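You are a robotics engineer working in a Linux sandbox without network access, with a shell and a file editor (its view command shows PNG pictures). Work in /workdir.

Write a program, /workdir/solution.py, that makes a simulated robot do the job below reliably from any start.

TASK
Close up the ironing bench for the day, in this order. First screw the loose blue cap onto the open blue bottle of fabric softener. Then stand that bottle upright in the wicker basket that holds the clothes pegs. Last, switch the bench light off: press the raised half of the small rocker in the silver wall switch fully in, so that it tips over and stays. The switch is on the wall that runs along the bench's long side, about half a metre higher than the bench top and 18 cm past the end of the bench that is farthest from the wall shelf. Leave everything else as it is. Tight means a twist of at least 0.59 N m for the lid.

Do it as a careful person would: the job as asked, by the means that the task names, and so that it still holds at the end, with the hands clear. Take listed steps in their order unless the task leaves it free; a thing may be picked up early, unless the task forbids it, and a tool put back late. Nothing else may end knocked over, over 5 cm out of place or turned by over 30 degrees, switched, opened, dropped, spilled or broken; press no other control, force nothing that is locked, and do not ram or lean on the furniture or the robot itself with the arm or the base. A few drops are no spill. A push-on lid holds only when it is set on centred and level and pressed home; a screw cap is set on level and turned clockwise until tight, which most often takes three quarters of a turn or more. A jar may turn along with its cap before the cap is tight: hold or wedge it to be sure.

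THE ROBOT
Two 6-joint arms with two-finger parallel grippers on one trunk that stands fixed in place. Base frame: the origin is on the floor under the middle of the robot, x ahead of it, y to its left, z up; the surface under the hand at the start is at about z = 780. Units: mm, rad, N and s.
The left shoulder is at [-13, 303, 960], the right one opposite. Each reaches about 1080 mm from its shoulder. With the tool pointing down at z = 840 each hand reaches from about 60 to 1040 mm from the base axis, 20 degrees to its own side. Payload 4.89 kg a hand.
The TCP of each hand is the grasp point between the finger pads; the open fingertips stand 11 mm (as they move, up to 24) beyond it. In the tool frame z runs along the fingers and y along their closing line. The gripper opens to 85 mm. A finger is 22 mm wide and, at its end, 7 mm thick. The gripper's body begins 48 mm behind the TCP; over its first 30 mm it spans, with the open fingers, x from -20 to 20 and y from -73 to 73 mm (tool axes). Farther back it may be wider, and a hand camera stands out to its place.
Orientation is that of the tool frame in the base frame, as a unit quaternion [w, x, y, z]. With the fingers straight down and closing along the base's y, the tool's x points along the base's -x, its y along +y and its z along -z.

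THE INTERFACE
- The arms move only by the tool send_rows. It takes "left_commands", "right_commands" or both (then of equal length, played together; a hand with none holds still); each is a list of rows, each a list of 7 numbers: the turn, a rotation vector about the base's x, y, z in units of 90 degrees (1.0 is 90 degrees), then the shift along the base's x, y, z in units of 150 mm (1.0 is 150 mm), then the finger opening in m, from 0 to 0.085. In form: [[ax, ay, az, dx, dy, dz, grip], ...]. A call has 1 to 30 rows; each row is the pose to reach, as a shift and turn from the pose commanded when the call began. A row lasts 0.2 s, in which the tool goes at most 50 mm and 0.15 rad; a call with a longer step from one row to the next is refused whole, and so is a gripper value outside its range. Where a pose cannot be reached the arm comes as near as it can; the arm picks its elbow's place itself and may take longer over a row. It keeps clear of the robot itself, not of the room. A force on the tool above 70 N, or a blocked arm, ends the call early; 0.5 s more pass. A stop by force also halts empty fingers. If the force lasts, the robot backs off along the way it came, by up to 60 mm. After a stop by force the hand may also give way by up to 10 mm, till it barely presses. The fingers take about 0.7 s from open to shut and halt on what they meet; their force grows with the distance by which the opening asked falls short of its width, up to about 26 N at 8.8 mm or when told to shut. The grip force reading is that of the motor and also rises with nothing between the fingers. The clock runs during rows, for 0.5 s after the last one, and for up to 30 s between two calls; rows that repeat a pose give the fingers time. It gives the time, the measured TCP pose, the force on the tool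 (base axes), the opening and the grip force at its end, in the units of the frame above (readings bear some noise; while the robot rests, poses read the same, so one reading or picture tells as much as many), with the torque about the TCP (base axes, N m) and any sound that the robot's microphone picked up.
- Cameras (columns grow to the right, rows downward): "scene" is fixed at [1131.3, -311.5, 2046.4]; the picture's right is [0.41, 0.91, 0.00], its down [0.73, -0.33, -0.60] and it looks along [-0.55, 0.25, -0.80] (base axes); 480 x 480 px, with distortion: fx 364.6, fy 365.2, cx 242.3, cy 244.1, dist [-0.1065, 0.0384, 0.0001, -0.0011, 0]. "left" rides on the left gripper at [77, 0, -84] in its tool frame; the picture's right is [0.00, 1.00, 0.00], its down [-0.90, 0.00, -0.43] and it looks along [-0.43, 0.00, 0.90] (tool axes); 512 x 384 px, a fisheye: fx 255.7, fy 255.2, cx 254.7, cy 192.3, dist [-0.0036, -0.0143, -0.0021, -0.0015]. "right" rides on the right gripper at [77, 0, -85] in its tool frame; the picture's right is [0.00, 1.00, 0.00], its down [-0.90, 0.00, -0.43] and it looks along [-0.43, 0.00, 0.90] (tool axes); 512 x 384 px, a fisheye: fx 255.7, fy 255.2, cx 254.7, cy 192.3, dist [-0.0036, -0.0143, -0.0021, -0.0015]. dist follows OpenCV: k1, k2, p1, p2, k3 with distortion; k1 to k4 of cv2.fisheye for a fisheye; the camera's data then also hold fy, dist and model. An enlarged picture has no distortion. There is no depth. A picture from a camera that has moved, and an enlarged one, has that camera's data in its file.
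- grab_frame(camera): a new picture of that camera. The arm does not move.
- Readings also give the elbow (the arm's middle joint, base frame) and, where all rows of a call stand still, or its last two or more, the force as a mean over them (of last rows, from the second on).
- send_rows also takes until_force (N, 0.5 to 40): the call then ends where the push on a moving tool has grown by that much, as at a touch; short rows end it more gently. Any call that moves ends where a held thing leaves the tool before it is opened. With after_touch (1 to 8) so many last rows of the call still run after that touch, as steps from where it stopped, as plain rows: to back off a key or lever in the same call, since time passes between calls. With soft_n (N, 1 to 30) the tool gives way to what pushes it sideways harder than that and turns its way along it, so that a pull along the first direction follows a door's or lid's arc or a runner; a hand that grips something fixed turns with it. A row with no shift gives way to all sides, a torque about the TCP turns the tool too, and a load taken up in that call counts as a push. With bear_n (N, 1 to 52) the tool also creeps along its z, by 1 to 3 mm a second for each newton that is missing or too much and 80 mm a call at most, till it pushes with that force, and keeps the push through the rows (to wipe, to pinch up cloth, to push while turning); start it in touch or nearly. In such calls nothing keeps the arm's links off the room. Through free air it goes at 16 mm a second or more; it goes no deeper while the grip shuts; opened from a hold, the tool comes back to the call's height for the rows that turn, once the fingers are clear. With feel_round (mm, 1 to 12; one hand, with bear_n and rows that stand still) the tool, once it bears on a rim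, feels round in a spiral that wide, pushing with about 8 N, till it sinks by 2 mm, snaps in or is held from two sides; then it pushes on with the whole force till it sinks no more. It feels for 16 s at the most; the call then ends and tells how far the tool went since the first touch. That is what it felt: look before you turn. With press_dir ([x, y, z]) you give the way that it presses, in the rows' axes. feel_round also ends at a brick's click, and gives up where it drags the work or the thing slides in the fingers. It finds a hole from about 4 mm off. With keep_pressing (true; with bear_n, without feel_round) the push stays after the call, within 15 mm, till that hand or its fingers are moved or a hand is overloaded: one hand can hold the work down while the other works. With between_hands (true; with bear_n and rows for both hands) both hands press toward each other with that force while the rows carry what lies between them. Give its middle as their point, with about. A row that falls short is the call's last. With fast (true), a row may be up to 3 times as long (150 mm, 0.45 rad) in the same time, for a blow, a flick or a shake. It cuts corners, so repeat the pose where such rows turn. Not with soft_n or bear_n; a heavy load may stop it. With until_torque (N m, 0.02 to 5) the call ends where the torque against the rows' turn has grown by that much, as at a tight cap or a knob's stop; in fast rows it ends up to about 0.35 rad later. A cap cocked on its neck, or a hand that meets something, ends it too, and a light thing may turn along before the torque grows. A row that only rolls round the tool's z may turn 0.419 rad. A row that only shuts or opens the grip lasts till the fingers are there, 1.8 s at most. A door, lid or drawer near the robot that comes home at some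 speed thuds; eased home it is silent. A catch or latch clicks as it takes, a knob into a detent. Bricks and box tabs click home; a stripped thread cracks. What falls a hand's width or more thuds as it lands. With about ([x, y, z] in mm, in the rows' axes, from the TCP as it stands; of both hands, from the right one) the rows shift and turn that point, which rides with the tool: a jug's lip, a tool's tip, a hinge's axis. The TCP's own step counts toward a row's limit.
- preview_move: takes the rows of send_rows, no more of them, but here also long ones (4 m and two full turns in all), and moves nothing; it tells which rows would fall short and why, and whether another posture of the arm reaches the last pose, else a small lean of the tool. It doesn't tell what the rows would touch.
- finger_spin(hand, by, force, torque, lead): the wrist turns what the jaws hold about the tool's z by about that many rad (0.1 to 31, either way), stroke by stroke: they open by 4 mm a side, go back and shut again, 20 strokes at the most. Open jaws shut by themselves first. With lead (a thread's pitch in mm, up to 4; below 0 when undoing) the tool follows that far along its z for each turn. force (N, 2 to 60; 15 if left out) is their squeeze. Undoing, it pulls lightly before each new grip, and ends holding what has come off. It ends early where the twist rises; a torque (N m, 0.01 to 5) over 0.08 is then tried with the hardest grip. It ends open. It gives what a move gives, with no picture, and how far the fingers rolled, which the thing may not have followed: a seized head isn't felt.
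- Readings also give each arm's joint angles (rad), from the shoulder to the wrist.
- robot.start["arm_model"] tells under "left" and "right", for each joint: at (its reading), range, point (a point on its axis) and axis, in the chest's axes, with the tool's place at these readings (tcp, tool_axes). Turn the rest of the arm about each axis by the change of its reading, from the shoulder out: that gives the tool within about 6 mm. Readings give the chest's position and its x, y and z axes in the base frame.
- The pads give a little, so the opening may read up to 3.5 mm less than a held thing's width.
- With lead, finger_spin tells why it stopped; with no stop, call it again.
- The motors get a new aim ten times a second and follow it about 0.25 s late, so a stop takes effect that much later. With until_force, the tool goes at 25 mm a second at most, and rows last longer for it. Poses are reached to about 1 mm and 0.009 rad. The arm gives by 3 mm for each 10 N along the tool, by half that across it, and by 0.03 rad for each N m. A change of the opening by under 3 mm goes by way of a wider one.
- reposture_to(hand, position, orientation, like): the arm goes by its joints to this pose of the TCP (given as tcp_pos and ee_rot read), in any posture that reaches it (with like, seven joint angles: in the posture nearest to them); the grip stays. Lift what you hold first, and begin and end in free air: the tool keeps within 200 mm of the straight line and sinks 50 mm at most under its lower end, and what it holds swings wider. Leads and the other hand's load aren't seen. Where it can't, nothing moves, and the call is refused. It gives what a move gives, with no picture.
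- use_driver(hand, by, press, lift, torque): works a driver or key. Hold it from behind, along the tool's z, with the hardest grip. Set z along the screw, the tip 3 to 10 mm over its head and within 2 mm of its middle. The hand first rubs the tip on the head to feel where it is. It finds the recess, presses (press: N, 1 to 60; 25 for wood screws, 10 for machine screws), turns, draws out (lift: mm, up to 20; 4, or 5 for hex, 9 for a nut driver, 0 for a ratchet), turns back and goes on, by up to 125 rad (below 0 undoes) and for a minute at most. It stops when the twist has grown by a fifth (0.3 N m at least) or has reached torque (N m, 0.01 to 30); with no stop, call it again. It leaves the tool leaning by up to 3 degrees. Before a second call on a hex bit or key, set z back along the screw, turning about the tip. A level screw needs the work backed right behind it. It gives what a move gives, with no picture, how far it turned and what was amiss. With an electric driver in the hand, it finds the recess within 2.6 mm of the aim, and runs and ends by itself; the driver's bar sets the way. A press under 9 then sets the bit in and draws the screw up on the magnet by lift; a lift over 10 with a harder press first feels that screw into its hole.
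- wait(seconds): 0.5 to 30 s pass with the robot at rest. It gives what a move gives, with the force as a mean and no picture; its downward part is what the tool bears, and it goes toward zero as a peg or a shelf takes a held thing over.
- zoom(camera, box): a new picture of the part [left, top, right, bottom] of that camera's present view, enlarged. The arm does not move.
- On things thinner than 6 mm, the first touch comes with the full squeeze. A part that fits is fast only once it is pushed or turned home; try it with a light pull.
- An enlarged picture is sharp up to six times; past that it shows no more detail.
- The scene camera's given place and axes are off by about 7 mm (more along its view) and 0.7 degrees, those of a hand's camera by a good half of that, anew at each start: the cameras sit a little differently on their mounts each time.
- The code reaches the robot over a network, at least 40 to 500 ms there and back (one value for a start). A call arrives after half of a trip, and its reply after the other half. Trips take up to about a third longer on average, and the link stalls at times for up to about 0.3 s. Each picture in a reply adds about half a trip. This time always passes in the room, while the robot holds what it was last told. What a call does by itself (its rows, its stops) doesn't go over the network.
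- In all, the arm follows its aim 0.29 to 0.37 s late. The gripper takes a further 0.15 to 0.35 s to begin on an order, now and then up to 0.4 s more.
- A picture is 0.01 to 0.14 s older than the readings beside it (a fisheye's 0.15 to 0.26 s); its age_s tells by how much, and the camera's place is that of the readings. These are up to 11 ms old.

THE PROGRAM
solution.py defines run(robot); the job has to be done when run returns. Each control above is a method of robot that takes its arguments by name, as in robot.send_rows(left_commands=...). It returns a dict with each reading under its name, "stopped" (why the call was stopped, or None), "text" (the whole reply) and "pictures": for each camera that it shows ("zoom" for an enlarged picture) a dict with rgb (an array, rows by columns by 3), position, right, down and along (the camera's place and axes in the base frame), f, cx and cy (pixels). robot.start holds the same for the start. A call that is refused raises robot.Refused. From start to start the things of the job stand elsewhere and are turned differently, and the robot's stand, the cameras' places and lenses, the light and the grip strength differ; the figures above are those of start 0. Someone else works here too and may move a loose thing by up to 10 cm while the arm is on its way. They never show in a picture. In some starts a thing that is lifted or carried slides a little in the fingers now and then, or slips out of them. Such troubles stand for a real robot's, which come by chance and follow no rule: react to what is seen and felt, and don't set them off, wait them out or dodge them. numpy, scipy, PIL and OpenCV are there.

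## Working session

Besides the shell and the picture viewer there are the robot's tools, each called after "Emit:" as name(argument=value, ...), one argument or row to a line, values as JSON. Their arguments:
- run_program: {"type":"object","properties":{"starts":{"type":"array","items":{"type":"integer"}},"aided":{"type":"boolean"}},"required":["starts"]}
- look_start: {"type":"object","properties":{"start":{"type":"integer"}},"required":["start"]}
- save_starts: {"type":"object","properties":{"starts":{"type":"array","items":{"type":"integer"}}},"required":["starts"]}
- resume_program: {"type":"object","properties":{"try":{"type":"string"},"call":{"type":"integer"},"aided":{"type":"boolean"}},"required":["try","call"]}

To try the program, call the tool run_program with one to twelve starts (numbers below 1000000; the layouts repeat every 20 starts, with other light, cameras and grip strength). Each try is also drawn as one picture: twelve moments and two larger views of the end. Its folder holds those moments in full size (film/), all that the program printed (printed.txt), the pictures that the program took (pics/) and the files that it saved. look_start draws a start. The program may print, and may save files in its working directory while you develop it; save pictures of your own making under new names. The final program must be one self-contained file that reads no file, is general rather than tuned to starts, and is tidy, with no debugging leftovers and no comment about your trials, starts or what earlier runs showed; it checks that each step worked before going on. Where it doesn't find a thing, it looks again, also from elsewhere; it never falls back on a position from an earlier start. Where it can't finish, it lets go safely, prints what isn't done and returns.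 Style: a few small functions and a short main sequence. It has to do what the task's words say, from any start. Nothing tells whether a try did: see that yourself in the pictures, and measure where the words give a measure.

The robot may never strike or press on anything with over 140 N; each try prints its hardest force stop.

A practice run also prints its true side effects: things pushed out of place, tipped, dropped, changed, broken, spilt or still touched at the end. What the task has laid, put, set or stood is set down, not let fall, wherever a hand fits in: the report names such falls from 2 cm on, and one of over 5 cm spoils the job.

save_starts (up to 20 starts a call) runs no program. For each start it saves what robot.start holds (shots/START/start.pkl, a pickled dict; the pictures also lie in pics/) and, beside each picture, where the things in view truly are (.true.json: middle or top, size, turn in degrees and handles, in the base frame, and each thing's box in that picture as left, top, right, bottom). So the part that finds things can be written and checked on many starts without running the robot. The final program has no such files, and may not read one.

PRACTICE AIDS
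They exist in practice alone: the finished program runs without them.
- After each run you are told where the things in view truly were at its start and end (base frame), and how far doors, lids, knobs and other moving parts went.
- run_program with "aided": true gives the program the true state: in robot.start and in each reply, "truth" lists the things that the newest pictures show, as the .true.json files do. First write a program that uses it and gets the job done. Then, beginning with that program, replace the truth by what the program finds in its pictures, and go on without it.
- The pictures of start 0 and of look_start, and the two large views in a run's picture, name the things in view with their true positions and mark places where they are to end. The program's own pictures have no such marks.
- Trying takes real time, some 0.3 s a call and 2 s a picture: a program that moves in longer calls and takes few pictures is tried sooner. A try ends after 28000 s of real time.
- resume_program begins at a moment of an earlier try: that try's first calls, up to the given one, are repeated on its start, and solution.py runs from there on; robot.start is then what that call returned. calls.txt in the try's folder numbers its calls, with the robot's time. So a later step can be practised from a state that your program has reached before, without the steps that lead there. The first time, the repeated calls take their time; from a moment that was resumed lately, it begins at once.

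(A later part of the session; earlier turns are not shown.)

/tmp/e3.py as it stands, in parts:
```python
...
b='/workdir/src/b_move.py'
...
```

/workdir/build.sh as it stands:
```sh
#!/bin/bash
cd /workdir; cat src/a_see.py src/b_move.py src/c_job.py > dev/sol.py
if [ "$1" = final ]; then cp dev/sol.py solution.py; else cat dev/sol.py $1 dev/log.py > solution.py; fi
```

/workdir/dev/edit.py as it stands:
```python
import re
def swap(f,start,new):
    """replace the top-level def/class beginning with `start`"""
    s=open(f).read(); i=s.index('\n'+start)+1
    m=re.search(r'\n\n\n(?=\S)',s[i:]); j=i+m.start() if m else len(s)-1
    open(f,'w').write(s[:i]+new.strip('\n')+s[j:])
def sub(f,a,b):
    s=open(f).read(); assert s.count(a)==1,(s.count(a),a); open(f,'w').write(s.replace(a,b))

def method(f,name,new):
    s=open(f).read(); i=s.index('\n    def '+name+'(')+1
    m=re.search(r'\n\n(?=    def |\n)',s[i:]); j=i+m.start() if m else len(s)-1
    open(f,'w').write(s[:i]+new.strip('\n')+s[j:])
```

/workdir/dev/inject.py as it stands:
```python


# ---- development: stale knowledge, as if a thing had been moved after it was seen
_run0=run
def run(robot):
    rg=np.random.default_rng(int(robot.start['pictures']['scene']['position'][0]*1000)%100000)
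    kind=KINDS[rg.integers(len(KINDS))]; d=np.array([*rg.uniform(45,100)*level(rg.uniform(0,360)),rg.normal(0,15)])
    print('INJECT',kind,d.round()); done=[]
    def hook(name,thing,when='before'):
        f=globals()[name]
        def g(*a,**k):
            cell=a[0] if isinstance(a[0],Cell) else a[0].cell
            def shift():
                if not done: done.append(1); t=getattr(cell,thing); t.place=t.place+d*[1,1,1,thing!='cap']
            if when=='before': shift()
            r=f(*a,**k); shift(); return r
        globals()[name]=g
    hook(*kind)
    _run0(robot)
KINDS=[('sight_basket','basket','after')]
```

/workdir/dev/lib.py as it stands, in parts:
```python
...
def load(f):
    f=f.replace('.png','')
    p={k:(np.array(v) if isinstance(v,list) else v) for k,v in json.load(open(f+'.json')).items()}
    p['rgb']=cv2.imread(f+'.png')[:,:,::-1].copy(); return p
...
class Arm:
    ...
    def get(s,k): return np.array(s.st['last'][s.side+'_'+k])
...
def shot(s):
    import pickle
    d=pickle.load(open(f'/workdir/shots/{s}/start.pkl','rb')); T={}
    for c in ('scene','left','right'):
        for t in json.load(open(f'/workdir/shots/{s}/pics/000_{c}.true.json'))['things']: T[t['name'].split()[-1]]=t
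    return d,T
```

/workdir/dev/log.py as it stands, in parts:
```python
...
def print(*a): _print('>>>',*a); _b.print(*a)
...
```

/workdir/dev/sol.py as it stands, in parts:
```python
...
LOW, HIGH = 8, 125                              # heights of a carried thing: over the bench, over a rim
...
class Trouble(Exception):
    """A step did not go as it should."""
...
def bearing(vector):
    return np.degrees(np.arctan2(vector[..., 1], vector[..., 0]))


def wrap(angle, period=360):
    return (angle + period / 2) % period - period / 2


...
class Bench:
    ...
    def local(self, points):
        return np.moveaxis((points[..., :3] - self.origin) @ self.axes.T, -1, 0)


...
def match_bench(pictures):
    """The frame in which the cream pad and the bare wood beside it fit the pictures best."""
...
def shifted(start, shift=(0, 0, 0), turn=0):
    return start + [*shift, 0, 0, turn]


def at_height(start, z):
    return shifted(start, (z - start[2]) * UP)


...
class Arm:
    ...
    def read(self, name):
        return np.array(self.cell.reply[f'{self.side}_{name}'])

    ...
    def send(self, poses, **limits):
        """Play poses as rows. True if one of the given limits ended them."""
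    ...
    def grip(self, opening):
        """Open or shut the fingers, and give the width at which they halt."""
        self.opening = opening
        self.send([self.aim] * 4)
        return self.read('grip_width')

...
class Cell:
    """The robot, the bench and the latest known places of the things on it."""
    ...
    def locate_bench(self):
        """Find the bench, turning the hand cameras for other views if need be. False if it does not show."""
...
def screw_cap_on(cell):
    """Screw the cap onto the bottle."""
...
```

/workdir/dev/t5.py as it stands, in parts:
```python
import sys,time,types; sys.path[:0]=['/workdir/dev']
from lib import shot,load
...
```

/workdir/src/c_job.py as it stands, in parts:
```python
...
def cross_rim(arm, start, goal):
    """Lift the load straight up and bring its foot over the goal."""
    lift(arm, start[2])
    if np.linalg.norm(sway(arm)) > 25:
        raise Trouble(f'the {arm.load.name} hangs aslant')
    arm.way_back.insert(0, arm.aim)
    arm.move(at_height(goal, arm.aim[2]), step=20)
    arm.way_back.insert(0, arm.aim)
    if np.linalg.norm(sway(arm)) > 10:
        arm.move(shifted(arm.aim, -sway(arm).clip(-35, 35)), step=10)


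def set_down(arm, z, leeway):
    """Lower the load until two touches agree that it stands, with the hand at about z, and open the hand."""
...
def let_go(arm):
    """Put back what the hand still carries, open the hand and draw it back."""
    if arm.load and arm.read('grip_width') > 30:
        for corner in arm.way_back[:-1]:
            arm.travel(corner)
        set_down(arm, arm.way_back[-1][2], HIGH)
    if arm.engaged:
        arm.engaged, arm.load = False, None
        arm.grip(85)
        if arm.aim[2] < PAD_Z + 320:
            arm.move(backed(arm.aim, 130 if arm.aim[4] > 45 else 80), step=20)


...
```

Emit:
run_program(
  starts=[1,6,8,13,14,17],
  aided=true,
)

```text
start 1: the program ran to its end; ended at 280 s after 152 calls; force stops 0; side effects: none; picture: runs/026_start1/film.png
truly, at the start (base frame, mm): fabric softener middle [690.0, -357.0, 918.0], turned -74.0 degrees; wicker basket middle [856.0, -243.0, 832.0], turned 148.0 degrees; bench light switch rocker middle [633.0, 378.0, 1343.0], turned to 7.0 degrees (shut -7.0, open 7.0)
truly, at the end (base frame, mm): fabric softener middle [856.0, -236.0, 936.0], turned -81.0 degrees; wicker basket middle [858.0, -235.0, 832.0], turned 145.0 degrees; bench light switch rocker middle [633.0, 378.0, 1343.0], turned to -7.0 degrees (shut -7.0, open 7.0)
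truly, parts that move: bench light switch rocker turns from -7 (shut) to 7 (open) degrees: 7 at the start, -7 to 7 on the way, -7 at the end
INJECT ('sight_basket', 'basket', 'after') [78.  4.  0.  0.]
The cap is tight: 0.82 N m.
Trouble: the bottle did not come to stand where it should.
The bottle stands in the basket.
The light is off.

start 6: the program ran to its end; ended at 240 s after 140 calls; force stops 0; side effects: none; picture: runs/026_start6/film.png
truly, at the start (base frame, mm): fabric softener middle [675.0, -289.0, 918.0], turned 96.0 degrees; wicker basket middle [925.0, -195.0, 832.0], turned 75.0 degrees; bench light switch rocker middle [668.0, 342.0, 1343.0], turned to 7.0 degrees (shut -7.0, open 7.0)
truly, at the end (base frame, mm): fabric softener middle [943.0, -195.0, 936.0], turned 121.0 degrees; wicker basket middle [939.0, -195.0, 832.0], turned 80.0 degrees; bench light switch rocker middle [668.0, 342.0, 1343.0], turned to -7.0 degrees (shut -7.0, open 7.0)
truly, parts that move: bench light switch rocker turns from -7 (shut) to 7 (open) degrees: 7 at the start, -7 to 7 on the way, -7 at the end
INJECT ('sight_basket', 'basket', 'after') [ 48. -78.   0.   9.]
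The cap is tight: 0.84 N m.
Trouble: the bottle did not come to stand where it should.
The bottle stands in the basket.
The light is off.

start 8: the program ran to its end; ended at 253 s after 151 calls; force stops 0; side effects: none; picture: runs/026_start8/film.png
truly, at the start (base frame, mm): fabric softener middle [748.0, -400.0, 918.0], turned 112.0 degrees; wicker basket middle [1040.0, -274.0, 832.0], turned 51.0 degrees; bench light switch rocker middle [668.0, 342.0, 1343.0], turned to 7.0 degrees (shut -7.0, open 7.0)
truly, at the end (base frame, mm): fabric softener middle [1037.0, -279.0, 936.0], turned 109.0 degrees; wicker basket middle [1040.0, -274.0, 832.0], turned 51.0 degrees; bench light switch rocker middle [668.0, 342.0, 1343.0], turned to -7.0 degrees (shut -7.0, open 7.0)
truly, parts that move: bench light switch rocker turns from -7 (shut) to 7 (open) degrees: 7 at the start, -7 to 7 on the way, -7 at the end
INJECT ('sight_basket', 'basket', 'after') [-61.  56.   0.  17.]
The cap is tight: 0.87 N m.
Trouble: the bottle did not come to stand where it should.
The bottle stands in the basket.
The light is off.

start 13: the program ran to its end; ended at 417 s after 416 calls; force stops 0; side effects: fabric softener tipped; picture: runs/026_start13/film.png
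truly, at the start (base frame, mm): fabric softener middle [680.0, -260.0, 918.0], turned 143.0 degrees; wicker basket middle [999.0, -274.0, 832.0], turned -135.0 degrees; bench light switch rocker middle [633.0, 378.0, 1343.0], turned to 7.0 degrees (shut -7.0, open 7.0)
truly, at the end (base frame, mm): fabric softener middle [656.0, -289.0, 820.0], turned 72.0 degrees; wicker basket middle [1013.0, -283.0, 832.0], turned -130.0 degrees; bench light switch rocker middle [633.0, 378.0, 1343.0], turned to 7.0 degrees (shut -7.0, open 7.0)
truly, parts that move: bench light switch rocker turns from -7 (shut) to 7 (open) degrees: 7 at the start, 7 to 7 on the way, 7 at the end
INJECT ('sight_basket', 'basket', 'after') [ 64. -27.   0. -29.]
The cap is tight: 0.90 N m.
Trouble: the bottle did not come to stand where it should.
Trouble: the bottle is not to be seen.
Trouble: the bottle is not to be seen.
Trouble: the hand camera does not find the bottle.
Trouble: the bottle is not to be seen.
Trouble: the bottle is not to be seen.
Not done: stand in basket
Not done: switch light off

start 14: the program ran to its end; ended at 242 s after 142 calls; force stops 0; side effects: none; picture: runs/026_start14/film.png
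truly, at the start (base frame, mm): fabric softener middle [662.0, -334.0, 918.0], turned 5.0 degrees; wicker basket middle [833.0, -202.0, 832.0], turned -29.0 degrees; bench light switch rocker middle [633.0, 378.0, 1343.0], turned to 7.0 degrees (shut -7.0, open 7.0)
truly, at the end (base frame, mm): fabric softener middle [837.0, -203.0, 936.0], turned 21.0 degrees; wicker basket middle [833.0, -202.0, 832.0], turned -29.0 degrees; bench light switch rocker middle [633.0, 378.0, 1343.0], turned to -7.0 degrees (shut -7.0, open 7.0)
truly, parts that move: bench light switch rocker turns from -7 (shut) to 7 (open) degrees: 7 at the start, -7 to 7 on the way, -7 at the end
INJECT ('sight_basket', 'basket', 'after') [-38. -77.   0.  13.]
The cap is tight: 0.87 N m.
Trouble: the bottle did not come to stand where it should.
The bottle stands in the basket.
The light is off.

start 17: the program ran to its end; ended at 241 s after 133 calls; force stops 0; side effects: none; picture: runs/026_start17/film.png
truly, at the start (base frame, mm): fabric softener middle [714.0, -313.0, 918.0], turned 137.0 degrees; wicker basket middle [859.0, -127.0, 832.0], turned -98.0 degrees; bench light switch rocker middle [668.0, 342.0, 1343.0], turned to 7.0 degrees (shut -7.0, open 7.0)
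truly, at the end (base frame, mm): fabric softener middle [859.0, -131.0, 936.0], turned 120.0 degrees; wicker basket middle [858.0, -133.0, 832.0], turned -99.0 degrees; bench light switch rocker middle [668.0, 342.0, 1343.0], turned to -7.0 degrees (shut -7.0, open 7.0)
truly, parts that move: bench light switch rocker turns from -7 (shut) to 7 (open) degrees: 7 at the start, -7 to 7 on the way, -7 at the end
INJECT ('sight_basket', 'basket', 'after') [-14. -67.   0.  -5.]
The cap is tight: 0.86 N m.
Trouble: the bottle does not stand upright in the middle of the basket.
The bottle stands in the basket.
The light is off.
```

```bash
cd /workdir; sed -n '/cross_rim/,/survey/p' runs/026_start13/log.txt | grep -v "park\|zoom\|match_\|sight_b\|TRUE lid" | sed 's/stand_in_basket>carry>//' | cut -c1-170 | head -40
```

```text
       slide 0.00 0.1s
81 130.6 cross_rim>lift>move r [826.6, -279.1, 1150.9] F [-0.6, 0.4, -6.6] T [-0.03, -0.03, 0.01] w 49.1 28.9 q6 -2
      TRUE fabric softener [826.0, -279.0, 1046.0] 141.0 1
      TRUE wicker basket [1013.0, -283.0, 832.0] -130.0 0
       slide -0.25 0.1s
83 134.4 cross_rim>move r [1059.5, -306.8, 1149.2] F [0.1, 0.1, -6.2] T [-0.02, 0.0, -0.02] w 49.1 28.2 q6 -3
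      TRUE fabric softener [1059.0, -307.0, 1044.0] 141.0 1
       slide 0.00 0.1s
85 137.1 set_down>move r [1060.5, -305.9, 1112.9] F [0.0, 0.0, -5.6] T [-0.01, -0.07, 0.01] w 48.2 28.5 q6 -3 stopped in row 2 (right hand): the force on the tool changed
      TRUE fabric softener [1060.0, -307.0, 1008.0] 140.0 1
86 138.3 set_down>move r [1060.1, -305.6, 1112.7] F [-0.9, 0.8, -3.0] T [-0.01, -0.01, 0.02] w 48.2 28.8 q6 -3 stopped in row 3 (right hand): the force on the tool change
>>> Trouble: the bottle did not come to stand where it should.
88 139.8 clear_hands>let_go>travel>move r [1060.5, -307.0, 1149.1] F [0.3, -0.2, -6.6] T [0.03, 0.01, -0.01] w 48.2 28.2 q6 -2
      TRUE fabric softener [1061.0, -306.0, 1044.0] 140.0 1
90 142.3 clear_hands>let_go>travel>move r [824.7, -279.7, 1150.2] F [-0.2, 0.1, -7.2] T [0.01, 0.01, 0.03] w 48.2 28.8 q6 -1
      TRUE fabric softener [825.0, -279.0, 1045.0] 139.0 1
91 145.0 clear_hands>let_go>set_down>move r [825.4, -279.3, 1109.2] F [-0.9, 0.3, -3.7] T [-0.01, 0.03, 0.0] w 48.2 28.6 q6 -1 stopped in row 2 (right hand): the force on
      TRUE fabric softener [826.0, -279.0, 1004.0] 139.0 1
92 146.2 clear_hands>let_go>set_down>move r [825.2, -279.2, 1109.1] F [-1.1, 0.8, -2.7] T [-0.01, 0.0, 0.02] w 48.2 29.2 q6 -1 stopped in row 3 (right hand): the force on
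93 148.3 clear_hands>let_go>set_down>grip r [824.5, -279.1, 1109.9] F [-2.1, 1.1, 2.0] T [0.0, 0.01, -0.04] w 85.1 0.2 q6 -1
      TRUE fabric softener [817.0, -279.0, 1000.0] 140.0 4
94 149.7 clear_hands>let_go>grip r [824.5, -279.1, 1109.9] F [-2.4, 1.4, 1.8] T [-0.02, 0.03, -0.03] w 85.1 0.1 q6 -1
      TRUE fabric softener [817.0, -279.0, 1000.0] 141.0 4
      TRUE fabric softener [656.0, -289.0, 820.0] 72.0 90
97 stand_in_basket>survey>frame grab_frame {'camera': 'scene'}
```

```bash
cd /workdir; ls runs/*/log.txt | wc -l; for f in runs/*/log.txt; do grep -A2 "seat_cap>slide" $f | awk '$1=="slide"{printf "%.0f ",$2}'; done; echo; python - <<'EOF'
import glob,re
for f in sorted(glob.glob('/workdir/runs/*/log.txt')):
    L=open(f).read().split('\n'); prev=0; last=''
    for l in L:
        w=l.split()
        if len(w)>3 and ' F [' in l: last=w[2]
        if 'pick_up>load' in l: prev=0
        if w and w[0]=='slide':
            if abs(float(w[1])-prev)>3: print(f.split('/')[-2],last,'%.0f'%(float(w[1])-prev))
            prev=float(w[1])
EOF
```

```text
103
0 -0 -2 -0 -0 -3 -3 0 0 -8 -0 0 -5 0 0 -1 0 -6 0 -0 0 -0 0 -0 -0 -0 -0 -1 -4 0 0 0 -0 0 0 -0 0 -1 -0 0 0 -0 -0 -0 -0 0 -0 0 -1 0 0 -1 0 0 0 0 0 -0 -0 -0 -0 -1 0 
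020_start38 stand_in_basket>carry>glide>move 11
020_start40 ready_bottle>carry>glide>move -4
020_start41 hold_bottle>grip -3
020_start42 stand_in_basket>carry>cross_rim>lift>move 4
020_start44 stand_in_basket>carry>glide>move 10
020_start45 ready_bottle>carry>glide>lift>move 4
020_start45 hold_bottle>grip -8
020_start45 stand_in_basket>carry>cross_rim>move 10
021_start48 hold_bottle>grip -5
021_start54 hold_bottle>grip -6
021_start54 stand_in_basket>carry>cross_rim>lift>move 3
021_start55 ready_bottle>carry>glide>lift>move 3
021_start59 ready_bottle>carry>glide>move 6
022_start62 ready_bottle>carry>glide>move 8
022_start64 ready_bottle>carry>glide>lift>move 5
022_start64 hold_bottle>grip -4
022_start66 stand_in_basket>carry>glide>move 9
022_start67 ready_bottle>carry>glide>move 4
022_start70 ready_bottle>carry>glide>lift>move 3
024_start60 ready_bottle>carry>glide>move -4
024_start74 stand_in_basket>carry>cross_rim>move 10
024_start80 ready_bottle>carry>glide>lift>move 4
025_start78 ready_bottle>carry>glide>move 8
025_start87 ready_bottle>carry>glide>move 8
025_start90 ready_bottle>carry>glide>move 3
026_start6 stand_in_basket>carry>cross_rim>move 3
```

```bash
cd /workdir; cat > /tmp/e9.py <<'EOF'
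import sys; sys.path[:0]=['/workdir/dev']
from edit import *
f='/workdir/src/c_job.py'
sub(f,'''        raise Trouble(f'the {arm.load.name} hangs aslant')
    arm.way_back.insert(0, arm.aim)
''','''        raise Trouble(f'the {arm.load.name} hangs aslant')
    arm.way_back.insert(0, at_height(arm.way_back[0], arm.aim[2]))
''')
sub(f,'set_down(arm, arm.way_back[-1][2], HIGH)','set_down(arm, arm.way_back[-1][2], 50)')
EOF
python /tmp/e9.py; sed -i "s/^KINDS=.*/KINDS=[('fetch_cap','cap','before'),('ready_bottle','bottle','before'),('hold_bottle','bottle','before'),('sight_basket','bottle','after'),('measure_neck','bottle','before')]/" dev/inject.py; ./build.sh dev/inject.py
```

```text
(no output)
```

Emit:
run_program(
  starts=[2,3,4,7,9,11,16,18,21,26],
  aided=true,
)

```text
start 2: the program ran to its end; ended at 217 s after 131 calls; force stops 0; side effects: none; picture: runs/027_start2/film.png
truly, at the start (base frame, mm): fabric softener middle [784.0, -469.0, 918.0], turned 111.0 degrees; wicker basket middle [861.0, -228.0, 832.0], turned -35.0 degrees; bench light switch rocker middle [633.0, 378.0, 1343.0], turned to 7.0 degrees (shut -7.0, open 7.0)
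truly, at the end (base frame, mm): fabric softener middle [856.0, -231.0, 936.0], turned 98.0 degrees; wicker basket middle [861.0, -228.0, 832.0], turned -35.0 degrees; bench light switch rocker middle [633.0, 378.0, 1343.0], turned to -7.0 degrees (shut -7.0, open 7.0)
truly, parts that move: bench light switch rocker turns from -7 (shut) to 7 (open) degrees: 7 at the start, -7 to 7 on the way, -7 at the end
INJECT ('fetch_cap', 'cap', 'before') [ 57. -59.   0.  14.]
The cap is tight: 0.84 N m.
The bottle stands in the basket.
The light is off.

start 3: the program ran to its end; ended at 248 s after 135 calls; force stops 0; side effects: none; picture: runs/027_start3/film.png
truly, at the start (base frame, mm): fabric softener middle [798.0, -401.0, 918.0], turned -10.0 degrees; wicker basket middle [1020.0, -178.0, 832.0], turned 145.0 degrees; bench light switch rocker middle [633.0, 378.0, 1343.0], turned to 7.0 degrees (shut -7.0, open 7.0)
truly, at the end (base frame, mm): fabric softener middle [1020.0, -176.0, 936.0], turned -83.0 degrees; wicker basket middle [1020.0, -178.0, 832.0], turned 145.0 degrees; bench light switch rocker middle [633.0, 378.0, 1343.0], turned to -7.0 degrees (shut -7.0, open 7.0)
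truly, parts that move: bench light switch rocker turns from -7 (shut) to 7 (open) degrees: 7 at the start, -7 to 7 on the way, -7 at the end
INJECT ('sight_basket', 'bottle', 'after') [-63.  -4.   0. -18.]
The cap is tight: 0.82 N m.
The bottle stands in the basket.
The light is off.

start 4: the program ran to its end; ended at 241 s after 130 calls; force stops 0; side effects: none; picture: runs/027_start4/film.png
truly, at the start (base frame, mm): fabric softener middle [742.0, -357.0, 918.0], turned 54.0 degrees; wicker basket middle [950.0, -197.0, 832.0], turned 92.0 degrees; bench light switch rocker middle [633.0, 378.0, 1343.0], turned to 7.0 degrees (shut -7.0, open 7.0)
truly, at the end (base frame, mm): fabric softener middle [947.0, -199.0, 936.0], turned 137.0 degrees; wicker basket middle [950.0, -197.0, 832.0], turned 92.0 degrees; bench light switch rocker middle [633.0, 378.0, 1343.0], turned to -7.0 degrees (shut -7.0, open 7.0)
truly, parts that move: bench light switch rocker turns from -7 (shut) to 7 (open) degrees: 7 at the start, -7 to 7 on the way, -7 at the end
INJECT ('fetch_cap', 'cap', 'before') [65. 29.  0. 16.]
The cap is tight: 0.83 N m.
The bottle stands in the basket.
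The light is off.

start 7: the program ran to its end; ended at 269 s after 153 calls; force stops 0; side effects: none; picture: runs/027_start7/film.png
truly, at the start (base frame, mm): fabric softener middle [674.0, 299.0, 918.0], turned -177.0 degrees; wicker basket middle [638.0, 524.0, 832.0], turned 115.0 degrees; bench light switch rocker middle [130.0, 715.0, 1343.0], turned to 7.0 degrees (shut -7.0, open 7.0)
truly, at the end (base frame, mm): fabric softener middle [641.0, 526.0, 936.0], turned 168.0 degrees; wicker basket middle [638.0, 524.0, 832.0], turned 115.0 degrees; bench light switch rocker middle [130.0, 715.0, 1343.0], turned to -7.0 degrees (shut -7.0, open 7.0)
truly, parts that move: bench light switch rocker turns from -7 (shut) to 7 (open) degrees: 7 at the start, -7 to 7 on the way, -7 at the end
INJECT ('fetch_cap', 'cap', 'before') [ 66. -52.   0. -13.]
The cap is tight: 0.85 N m.
The bottle stands in the basket.
The light is off.

start 9: the program ran to its end; ended at 243 s after 129 calls; force stops 0; side effects: none; picture: runs/027_start9/film.png
truly, at the start (base frame, mm): fabric softener middle [713.0, -341.0, 918.0], turned 6.0 degrees; wicker basket middle [919.0, -102.0, 832.0], turned 145.0 degrees; bench light switch rocker middle [668.0, 342.0, 1343.0], turned to 7.0 degrees (shut -7.0, open 7.0)
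truly, at the end (base frame, mm): fabric softener middle [920.0, -103.0, 936.0], turned 4.0 degrees; wicker basket middle [919.0, -102.0, 832.0], turned 145.0 degrees; bench light switch rocker middle [668.0, 342.0, 1343.0], turned to -7.0 degrees (shut -7.0, open 7.0)
truly, parts that move: bench light switch rocker turns from -7 (shut) to 7 (open) degrees: 7 at the start, -7 to 7 on the way, -7 at the end
INJECT ('sight_basket', 'bottle', 'after') [-79. -22.   0.  12.]
The cap is tight: 0.91 N m.
The bottle stands in the basket.
The light is off.

start 11: the program ran to its end; ended at 225 s after 131 calls; force stops 0; side effects: none; picture: runs/027_start11/film.png
truly, at the start (base frame, mm): fabric softener middle [812.0, -415.0, 918.0], turned -42.0 degrees; wicker basket middle [1025.0, -233.0, 832.0], turned 96.0 degrees; bench light switch rocker middle [668.0, 343.0, 1343.0], turned to 7.0 degrees (shut -7.0, open 7.0)
truly, at the end (base frame, mm): fabric softener middle [1017.0, -235.0, 936.0], turned -48.0 degrees; wicker basket middle [1025.0, -233.0, 832.0], turned 96.0 degrees; bench light switch rocker middle [668.0, 343.0, 1343.0], turned to -7.0 degrees (shut -7.0, open 7.0)
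truly, parts that move: bench light switch rocker turns from -7 (shut) to 7 (open) degrees: 7 at the start, -7 to 7 on the way, -7 at the end
INJECT ('fetch_cap', 'cap', 'before') [ 81. -58.   0.  -2.]
The cap is tight: 0.82 N m.
The bottle stands in the basket.
The light is off.

start 16: the program ran to its end; ended at 207 s after 123 calls; force stops 0; side effects: none; picture: runs/027_start16/film.png
truly, at the start (base frame, mm): fabric softener middle [701.0, -258.0, 918.0], turned -135.0 degrees; wicker basket middle [943.0, -189.0, 832.0], turned -21.0 degrees; bench light switch rocker middle [633.0, 378.0, 1343.0], turned to 7.0 degrees (shut -7.0, open 7.0)
truly, at the end (base frame, mm): fabric softener middle [941.0, -192.0, 936.0], turned -154.0 degrees; wicker basket middle [943.0, -189.0, 832.0], turned -21.0 degrees; bench light switch rocker middle [633.0, 378.0, 1343.0], turned to -7.0 degrees (shut -7.0, open 7.0)
truly, parts that move: bench light switch rocker turns from -7 (shut) to 7 (open) degrees: 7 at the start, -7 to 7 on the way, -7 at the end
INJECT ('fetch_cap', 'cap', 'before') [-23.  41.   0.  -7.]
The cap is tight: 0.84 N m.
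The bottle stands in the basket.
The light is off.

start 18: the program ran to its end; ended at 239 s after 140 calls; force stops 0; side effects: none; picture: runs/027_start18/film.png
truly, at the start (base frame, mm): fabric softener middle [781.0, -398.0, 918.0], turned 17.0 degrees; wicker basket middle [953.0, -200.0, 832.0], turned -78.0 degrees; bench light switch rocker middle [633.0, 378.0, 1343.0], turned to 7.0 degrees (shut -7.0, open 7.0)
truly, at the end (base frame, mm): fabric softener middle [953.0, -206.0, 936.0], turned -35.0 degrees; wicker basket middle [953.0, -200.0, 832.0], turned -78.0 degrees; bench light switch rocker middle [633.0, 378.0, 1343.0], turned to -7.0 degrees (shut -7.0, open 7.0)
truly, parts that move: bench light switch rocker turns from -7 (shut) to 7 (open) degrees: 7 at the start, -7 to 7 on the way, -7 at the end
INJECT ('fetch_cap', 'cap', 'before') [36. 74.  0. -4.]
Trouble: there is no way to move the cap.
The cap is tight: 0.82 N m.
The bottle stands in the basket.
The light is off.

start 21: the program ran to its end; ended at 175 s after 104 calls; force stops 0; side effects: none; picture: runs/027_start21/film.png
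truly, at the start (base frame, mm): fabric softener middle [690.0, -357.0, 918.0], turned -74.0 degrees; wicker basket middle [856.0, -243.0, 832.0], turned 148.0 degrees; bench light switch rocker middle [633.0, 378.0, 1343.0], turned to 7.0 degrees (shut -7.0, open 7.0)
truly, at the end (base frame, mm): fabric softener middle [861.0, -236.0, 936.0], turned -90.0 degrees; wicker basket middle [856.0, -243.0, 832.0], turned 148.0 degrees; bench light switch rocker middle [633.0, 378.0, 1343.0], turned to -7.0 degrees (shut -7.0, open 7.0)
truly, parts that move: bench light switch rocker turns from -7 (shut) to 7 (open) degrees: 7 at the start, -7 to 7 on the way, -7 at the end
INJECT ('hold_bottle', 'bottle', 'before') [ 32. -44.   0.   4.]
The cap is tight: 0.88 N m.
The bottle stands in the basket.
The light is off.

start 26: the program ran to its end; ended at 166 s after 105 calls; force stops 0; side effects: none; picture: runs/027_start26/film.png
truly, at the start (base frame, mm): fabric softener middle [675.0, -289.0, 918.0], turned 96.0 degrees; wicker basket middle [925.0, -195.0, 832.0], turned 75.0 degrees; bench light switch rocker middle [668.0, 342.0, 1343.0], turned to 7.0 degrees (shut -7.0, open 7.0)
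truly, at the end (base frame, mm): fabric softener middle [917.0, -195.0, 936.0], turned 111.0 degrees; wicker basket middle [925.0, -195.0, 832.0], turned 75.0 degrees; bench light switch rocker middle [668.0, 342.0, 1343.0], turned to -7.0 degrees (shut -7.0, open 7.0)
truly, parts that move: bench light switch rocker turns from -7 (shut) to 7 (open) degrees: 7 at the start, -7 to 7 on the way, -7 at the end
INJECT ('measure_neck', 'bottle', 'before') [ 38. -40.   0.  30.]
The cap is tight: 0.82 N m.
The bottle stands in the basket.
The light is off.
```

```bash
cd /workdir; cat > dev/twist.py <<'EOF'


def run(robot):
    cell=Cell(robot); cell.locate_bench(); screw_cap_on(cell)
    cp=max(cell.arms,key=lambda a:a.aim[2]); cp.grip(85); cp.grip(0)
    def rel():
        T={t['name']:t for t in robot.grab_frame(camera=cp.side)['truth']}
        return (T['lid']['yaw']-T['fabric softener']['yaw']) if 'lid' in T and 'fabric softener' in T else None
    sign=1 if cp.side=='left' or cell.bottle.place[0]<700 else -1
    print('rel',rel()); o=[]
    for k in range(12):
        cp.send([shifted(cp.aim,turn=sign*1.5)]*2); o.append((float(cp.read('wrist_torque')[2]),rel()))
        if abs(o[-1][0])>1.5: break
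    print(sign,o)
EOF
./build.sh dev/twist.py
```

```text
(no output)
```

Emit:
run_program(
  starts=[79,6,8],
  aided=true,
)

```text
start 79: the program ran to its end; ended at 214 s after 118 calls; force stops 0; side effects: fabric softener is still touched; fabric softener/cap is still touched; picture: runs/028_start79/film.png
truly, at the start (base frame, mm): fabric softener middle [915.0, 189.0, 918.0], turned -39.0 degrees; wicker basket middle [695.0, 385.0, 832.0], turned 80.0 degrees; bench light switch rocker middle [180.0, 665.0, 1343.0], turned to 7.0 degrees (shut -7.0, open 7.0)
truly, at the end (base frame, mm): fabric softener middle [706.0, 32.0, 912.0], turned 11.0 degrees; wicker basket middle [695.0, 385.0, 832.0], turned 80.0 degrees; bench light switch rocker middle [180.0, 665.0, 1343.0], turned to 7.0 degrees (shut -7.0, open 7.0); lid middle [706.0, 32.0, 1029.0], turned -102.0 degrees; clothes peg middle [673.0, 324.0, 800.0], turned 39.0 degrees; clothes peg middle [718.0, 344.0, 800.0], turned 88.0 degrees; clothes peg middle [737.0, 343.0, 800.0], turned 91.0 degrees; clothes peg middle [637.0, 350.0, 800.0], turned 72.0 degrees; clothes peg middle [663.0, 365.0, 800.0], turned 72.0 degrees; clothes peg middle [715.0, 424.0, 800.0], turned 104.0 degrees; clothes peg middle [739.0, 423.0, 800.0], turned 93.0 degrees; clothes peg middle [690.0, 431.0, 800.0], turned 93.0 degrees; clothes peg middle [760.0, 431.0, 800.0], turned 86.0 degrees
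truly, parts that move: bench light switch rocker turns from -7 (shut) to 7 (open) degrees: 7 at the start, 7 to 7 on the way, 7 at the end
The cap is tight: 0.87 N m.
rel -129.0
1 [(-0.42, -130.0), (-0.68, -129.0), (-0.84, -129.0), (-0.75, -126.0), (-0.73, -125.0), (-0.6, -124.0), (-0.54, -122.0), (-0.48, -120.0), (-0.34, -119.0), (-0.29, -117.0), (-0.2, -116.0), (-0.16, -113.0)]

start 6: the program ran to its end; ended at 121 s after 80 calls; force stops 0; side effects: fabric softener is still touched; fabric softener/cap is still touched; picture: runs/028_start6/film.png
truly, at the start (base frame, mm): fabric softener middle [675.0, -289.0, 918.0], turned 96.0 degrees; wicker basket middle [925.0, -195.0, 832.0], turned 75.0 degrees; bench light switch rocker middle [668.0, 342.0, 1343.0], turned to 7.0 degrees (shut -7.0, open 7.0)
truly, at the end (base frame, mm): fabric softener middle [674.0, -290.0, 919.0], turned 95.0 degrees; wicker basket middle [925.0, -195.0, 832.0], turned 75.0 degrees; bench light switch rocker middle [668.0, 342.0, 1343.0], turned to 7.0 degrees (shut -7.0, open 7.0); lid middle [674.0, -289.0, 1036.0], turned -153.0 degrees; clothes peg middle [864.0, -225.0, 800.0], turned 67.0 degrees; clothes peg middle [892.0, -212.0, 800.0], turned 67.0 degrees; clothes peg middle [898.0, -254.0, 800.0], turned 34.0 degrees; clothes peg middle [902.0, -129.0, 800.0], turned 73.0 degrees; clothes peg middle [944.0, -238.0, 800.0], turned 83.0 degrees; clothes peg middle [924.0, -149.0, 800.0], turned 88.0 degrees; clothes peg middle [963.0, -241.0, 800.0], turned 86.0 degrees; clothes peg middle [948.0, -159.0, 800.0], turned 99.0 degrees; clothes peg middle [972.0, -162.0, 800.0], turned 88.0 degrees; clothes peg middle [994.0, -155.0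, 800.0], turned 81.0 degrees
truly, parts that move: bench light switch rocker turns from -7 (shut) to 7 (open) degrees: 7 at the start, 7 to 7 on the way, 7 at the end
The cap is tight: 0.82 N m.
rel -262.0
1 [(-0.36, -262.0), (-0.53, -262.0), (-0.74, -263.0), (-0.75, -262.0), (-0.76, -261.0), (-0.78, -259.0), (-0.67, -258.0), (-0.54, -255.0), (-0.46, -253.0), (-0.35, -252.0), (-0.27, -250.0), (-0.18, -248.0)]

start 8: the program ran to its end; ended at 116 s after 81 calls; force stops 0; side effects: fabric softener is still touched; fabric softener/cap is still touched; picture: runs/028_start8/film.png
truly, at the start (base frame, mm): fabric softener middle [748.0, -400.0, 918.0], turned 112.0 degrees; wicker basket middle [1040.0, -274.0, 832.0], turned 51.0 degrees; bench light switch rocker middle [668.0, 342.0, 1343.0], turned to 7.0 degrees (shut -7.0, open 7.0)
truly, at the end (base frame, mm): fabric softener middle [749.0, -401.0, 919.0], turned 107.0 degrees; wicker basket middle [1040.0, -274.0, 832.0], turned 51.0 degrees; bench light switch rocker middle [668.0, 342.0, 1343.0], turned to 7.0 degrees (shut -7.0, open 7.0); lid middle [750.0, -400.0, 1036.0], turned -146.0 degrees; clothes peg middle [972.0, -276.0, 800.0], turned 44.0 degrees; clothes peg middle [991.0, -317.0, 800.0], turned 10.0 degrees; clothes peg middle [1003.0, -276.0, 800.0], turned 43.0 degrees; clothes peg middle [1040.0, -321.0, 800.0], turned 59.0 degrees; clothes peg middle [1057.0, -331.0, 800.0], turned 62.0 degrees; clothes peg middle [1058.0, -231.0, 800.0], turned 64.0 degrees; clothes peg middle [1046.0, -204.0, 800.0], turned 49.0 degrees; clothes peg middle [1077.0, -250.0, 800.0], turned 75.0 degrees; clothes peg middle [1097.0, -262.0, 800.0], turned 64.0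 degrees; clothes peg middle [1119.0, -265.0, 800.0], turned 57.0 degrees
truly, parts that move: bench light switch rocker turns from -7 (shut) to 7 (open) degrees: 7 at the start, 7 to 7 on the way, 7 at the end
The cap is tight: 0.83 N m.
rel -242.0
-1 [(0.39, -243.0), (0.83, -243.0), (0.89, -244.0), (0.9, -244.0), (1.0, -246.0), (1.04, -247.0), (1.06, -247.0), (1.09, -247.0), (1.11, -249.0), (1.14, -251.0), (1.11, -252.0), (1.1, -253.0)]
```

Emit:
save_starts(
  starts=[200,201,202,203,204,205,206,207,208,209,210,211,212,213,214,215,216,217,218,219],
)

```text
shots/200: start.pkl, pics/000_scene.true.json, pics/000_right.true.json, pics/000_left.true.json
shots/201: start.pkl, pics/000_scene.true.json, pics/000_right.true.json, pics/000_left.true.json
shots/202: start.pkl, pics/000_scene.true.json, pics/000_right.true.json, pics/000_left.true.json
shots/203: start.pkl, pics/000_scene.true.json, pics/000_right.true.json, pics/000_left.true.json
shots/204: start.pkl, pics/000_scene.true.json, pics/000_right.true.json, pics/000_left.true.json
shots/205: start.pkl, pics/000_scene.true.json, pics/000_right.true.json, pics/000_left.true.json
shots/206: start.pkl, pics/000_scene.true.json, pics/000_right.true.json, pics/000_left.true.json
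shots/207: start.pkl, pics/000_scene.true.json, pics/000_right.true.json, pics/000_left.true.json
shots/208: start.pkl, pics/000_scene.true.json, pics/000_right.true.json, pics/000_left.true.json
shots/209: start.pkl, pics/000_scene.true.json, pics/000_right.true.json, pics/000_left.true.json
shots/210: start.pkl, pics/000_scene.true.json, pics/000_right.true.json, pics/000_left.true.json
shots/211: start.pkl, pics/000_scene.true.json, pics/000_right.true.json, pics/000_left.true.json
shots/212: start.pkl, pics/000_scene.true.json, pics/000_right.true.json, pics/000_left.true.json
shots/213: start.pkl, pics/000_scene.true.json, pics/000_right.true.json, pics/000_left.true.json
shots/214: start.pkl, pics/000_scene.true.json, pics/000_right.true.json, pics/000_left.true.json
shots/215: start.pkl, pics/000_scene.true.json, pics/000_right.true.json, pics/000_left.true.json
shots/216: start.pkl, pics/000_scene.true.json, pics/000_right.true.json, pics/000_left.true.json
shots/217: start.pkl, pics/000_scene.true.json, pics/000_right.true.json, pics/000_left.true.json
shots/218: start.pkl, pics/000_scene.true.json, pics/000_right.true.json, pics/000_left.true.json
shots/219: start.pkl, pics/000_scene.true.json, pics/000_right.true.json, pics/000_left.true.json
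```

Emit:
save_starts(
  starts=[227,230,232,239,247,250,252,259,267,270,272,279,287,290,292,299,312,332,352,372],
)

```text
shots/227: start.pkl, pics/000_scene.true.json, pics/000_right.true.json, pics/000_left.true.json
shots/230: start.pkl, pics/000_scene.true.json, pics/000_right.true.json, pics/000_left.true.json
shots/232: start.pkl, pics/000_scene.true.json, pics/000_right.true.json, pics/000_left.true.json
shots/239: start.pkl, pics/000_scene.true.json, pics/000_right.true.json, pics/000_left.true.json
shots/247: start.pkl, pics/000_scene.true.json, pics/000_right.true.json, pics/000_left.true.json
shots/250: start.pkl, pics/000_scene.true.json, pics/000_right.true.json, pics/000_left.true.json
shots/252: start.pkl, pics/000_scene.true.json, pics/000_right.true.json, pics/000_left.true.json
shots/259: start.pkl, pics/000_scene.true.json, pics/000_right.true.json, pics/000_left.true.json
shots/267: start.pkl, pics/000_scene.true.json, pics/000_right.true.json, pics/000_left.true.json
shots/270: start.pkl, pics/000_scene.true.json, pics/000_right.true.json, pics/000_left.true.json
shots/272: start.pkl, pics/000_scene.true.json, pics/000_right.true.json, pics/000_left.true.json
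shots/279: start.pkl, pics/000_scene.true.json, pics/000_right.true.json, pics/000_left.true.json
shots/287: start.pkl, pics/000_scene.true.json, pics/000_right.true.json, pics/000_left.true.json
shots/290: start.pkl, pics/000_scene.true.json, pics/000_right.true.json, pics/000_left.true.json
shots/292: start.pkl, pics/000_scene.true.json, pics/000_right.true.json, pics/000_left.true.json
shots/299: start.pkl, pics/000_scene.true.json, pics/000_right.true.json, pics/000_left.true.json
shots/312: start.pkl, pics/000_scene.true.json, pics/000_right.true.json, pics/000_left.true.json
shots/332: start.pkl, pics/000_scene.true.json, pics/000_right.true.json, pics/000_left.true.json
shots/352: start.pkl, pics/000_scene.true.json, pics/000_right.true.json, pics/000_left.true.json
shots/372: start.pkl, pics/000_scene.true.json, pics/000_right.true.json, pics/000_left.true.json
```

```bash
cd /workdir; ./build.sh; cd dev; cat > t15.py <<'EOF'
from t5 import *
import os
for s in sorted(int(x) for x in os.listdir('../shots') if int(x)>=200):
    d,T=shot(s); q,b=match_bench(list(d['pictures'].values())); r=T.get('rocker') or shot(s%20)[1]['rocker']
    print(s,'%.2f'%q,b.local(np.array(r['centre']))[:2].round().astype(int).tolist(),'%.1f'%wrap(b.angle-bearing(np.array(r['axis']))),end='; ')
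EOF
python t15.py; cd ..; python -m pyflakes dev/sol.py; awk 'length>120' dev/sol.py | wc -l
```

```text
200 0.33 [-8, 5] -0.5; 201 0.30 [-4, 9] -0.5; 202 0.31 [-4, -3] -0.5; 203 0.31 [-12, -3] -0.5; 204 0.24 [-10, 4] -1.0; 205 0.28 [3, -5] 0.0; 206 0.33 [1, -5] 0.0; 207 0.30 [-8, 4] -0.5; 208 0.31 [4, 15] -1.0; 209 0.32 [-1, 5] -0.5; 210 0.24 [4, 5] 0.0; 211 0.29 [0, -1] 0.0; 212 0.28 [0, 1] 0.0; 213 0.28 [-8, 1] -0.5; 214 0.29 [3, -1] 0.0; 215 0.29 [3, 7] 0.0; 216 0.33 [-4, 1] -0.5; 217 0.32 [5, 3] 0.0; 218 0.22 [0, -3] -0.5; 219 0.21 [8, -3] 0.0; 227 0.23 [-4, 0] -0.5; 230 0.23 [6, 1] 0.5; 232 0.24 [-2, -3] -0.5; 239 0.27 [8, -11] 0.0; 247 0.25 [2, 15] 0.0; 250 0.30 [-4, -3] 0.0; 252 0.27 [-6, 5] -0.5; 259 0.27 [4, -3] 0.0; 267 0.24 [-2, 7] 0.0; 270 0.23 [2, -3] 0.5; 272 0.30 [0, -3] 0.0; 279 0.34 [2, 1] -0.5; 287 0.28 [-4, 8] -0.5; 290 0.17 [0, -3] 0.0; 292 0.26 [0, 1] 0.0; 299 0.24 [4, 5] 0.0; 312 0.29 [4, -3] 0.0; 332 0.19 [4, 5] 0.0; 352 0.26 [-2, -11] -0.5; 372 0.28 [-4, -11] 0.0; 0
python3.13: No module named pyflakes
```

```bash
cd /workdir; python - <<'EOF'
import ast,re,collections
s=open('dev/sol.py').read(); t=ast.parse(s)
loads=collections.Counter(n.id for n in ast.walk(t) if isinstance(n,ast.Name) and isinstance(n.ctx,ast.Load))
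attrs=collections.Counter(n.attr for n in ast.walk(t) if isinstance(n,ast.Attribute) and isinstance(n.ctx,ast.Load))
for n in ast.walk(t):
    if isinstance(n,(ast.FunctionDef,ast.ClassDef)) and not loads[n.name] and not attrs[n.name]: print('def',n.name)
    if isinstance(n,ast.alias) and not loads[n.asname or n.name]: print('imp',n.name)
    if isinstance(n,ast.Name) and isinstance(n.ctx,ast.Store) and not loads[n.id] and not attrs[n.id] and n.id!='_': print('var',n.id)
    if isinstance(n,ast.Attribute) and isinstance(n.ctx,ast.Store) and not attrs[n.attr]: print('attr',n.attr)
    if isinstance(n,ast.FunctionDef):
        L={x.id for x in ast.walk(n) if isinstance(x,ast.Name) and isinstance(x.ctx,ast.Load)}
        for v in {x.id for x in ast.walk(n) if isinstance(x,ast.Name) and isinstance(x.ctx,ast.Store)}|{a.arg for a in n.args.args}:
            if v not in L and v not in('_','self'): print('local',n.name,v)
print(max((n.end_lineno-n.lineno+1,n.name) for n in ast.walk(t) if isinstance(n,ast.FunctionDef)),len(s.split('\n')))
EOF
```

```text
local blueness scale
def run
def __init__
def __init__
def __init__
def __init__
(30, 'posture') 1125
```

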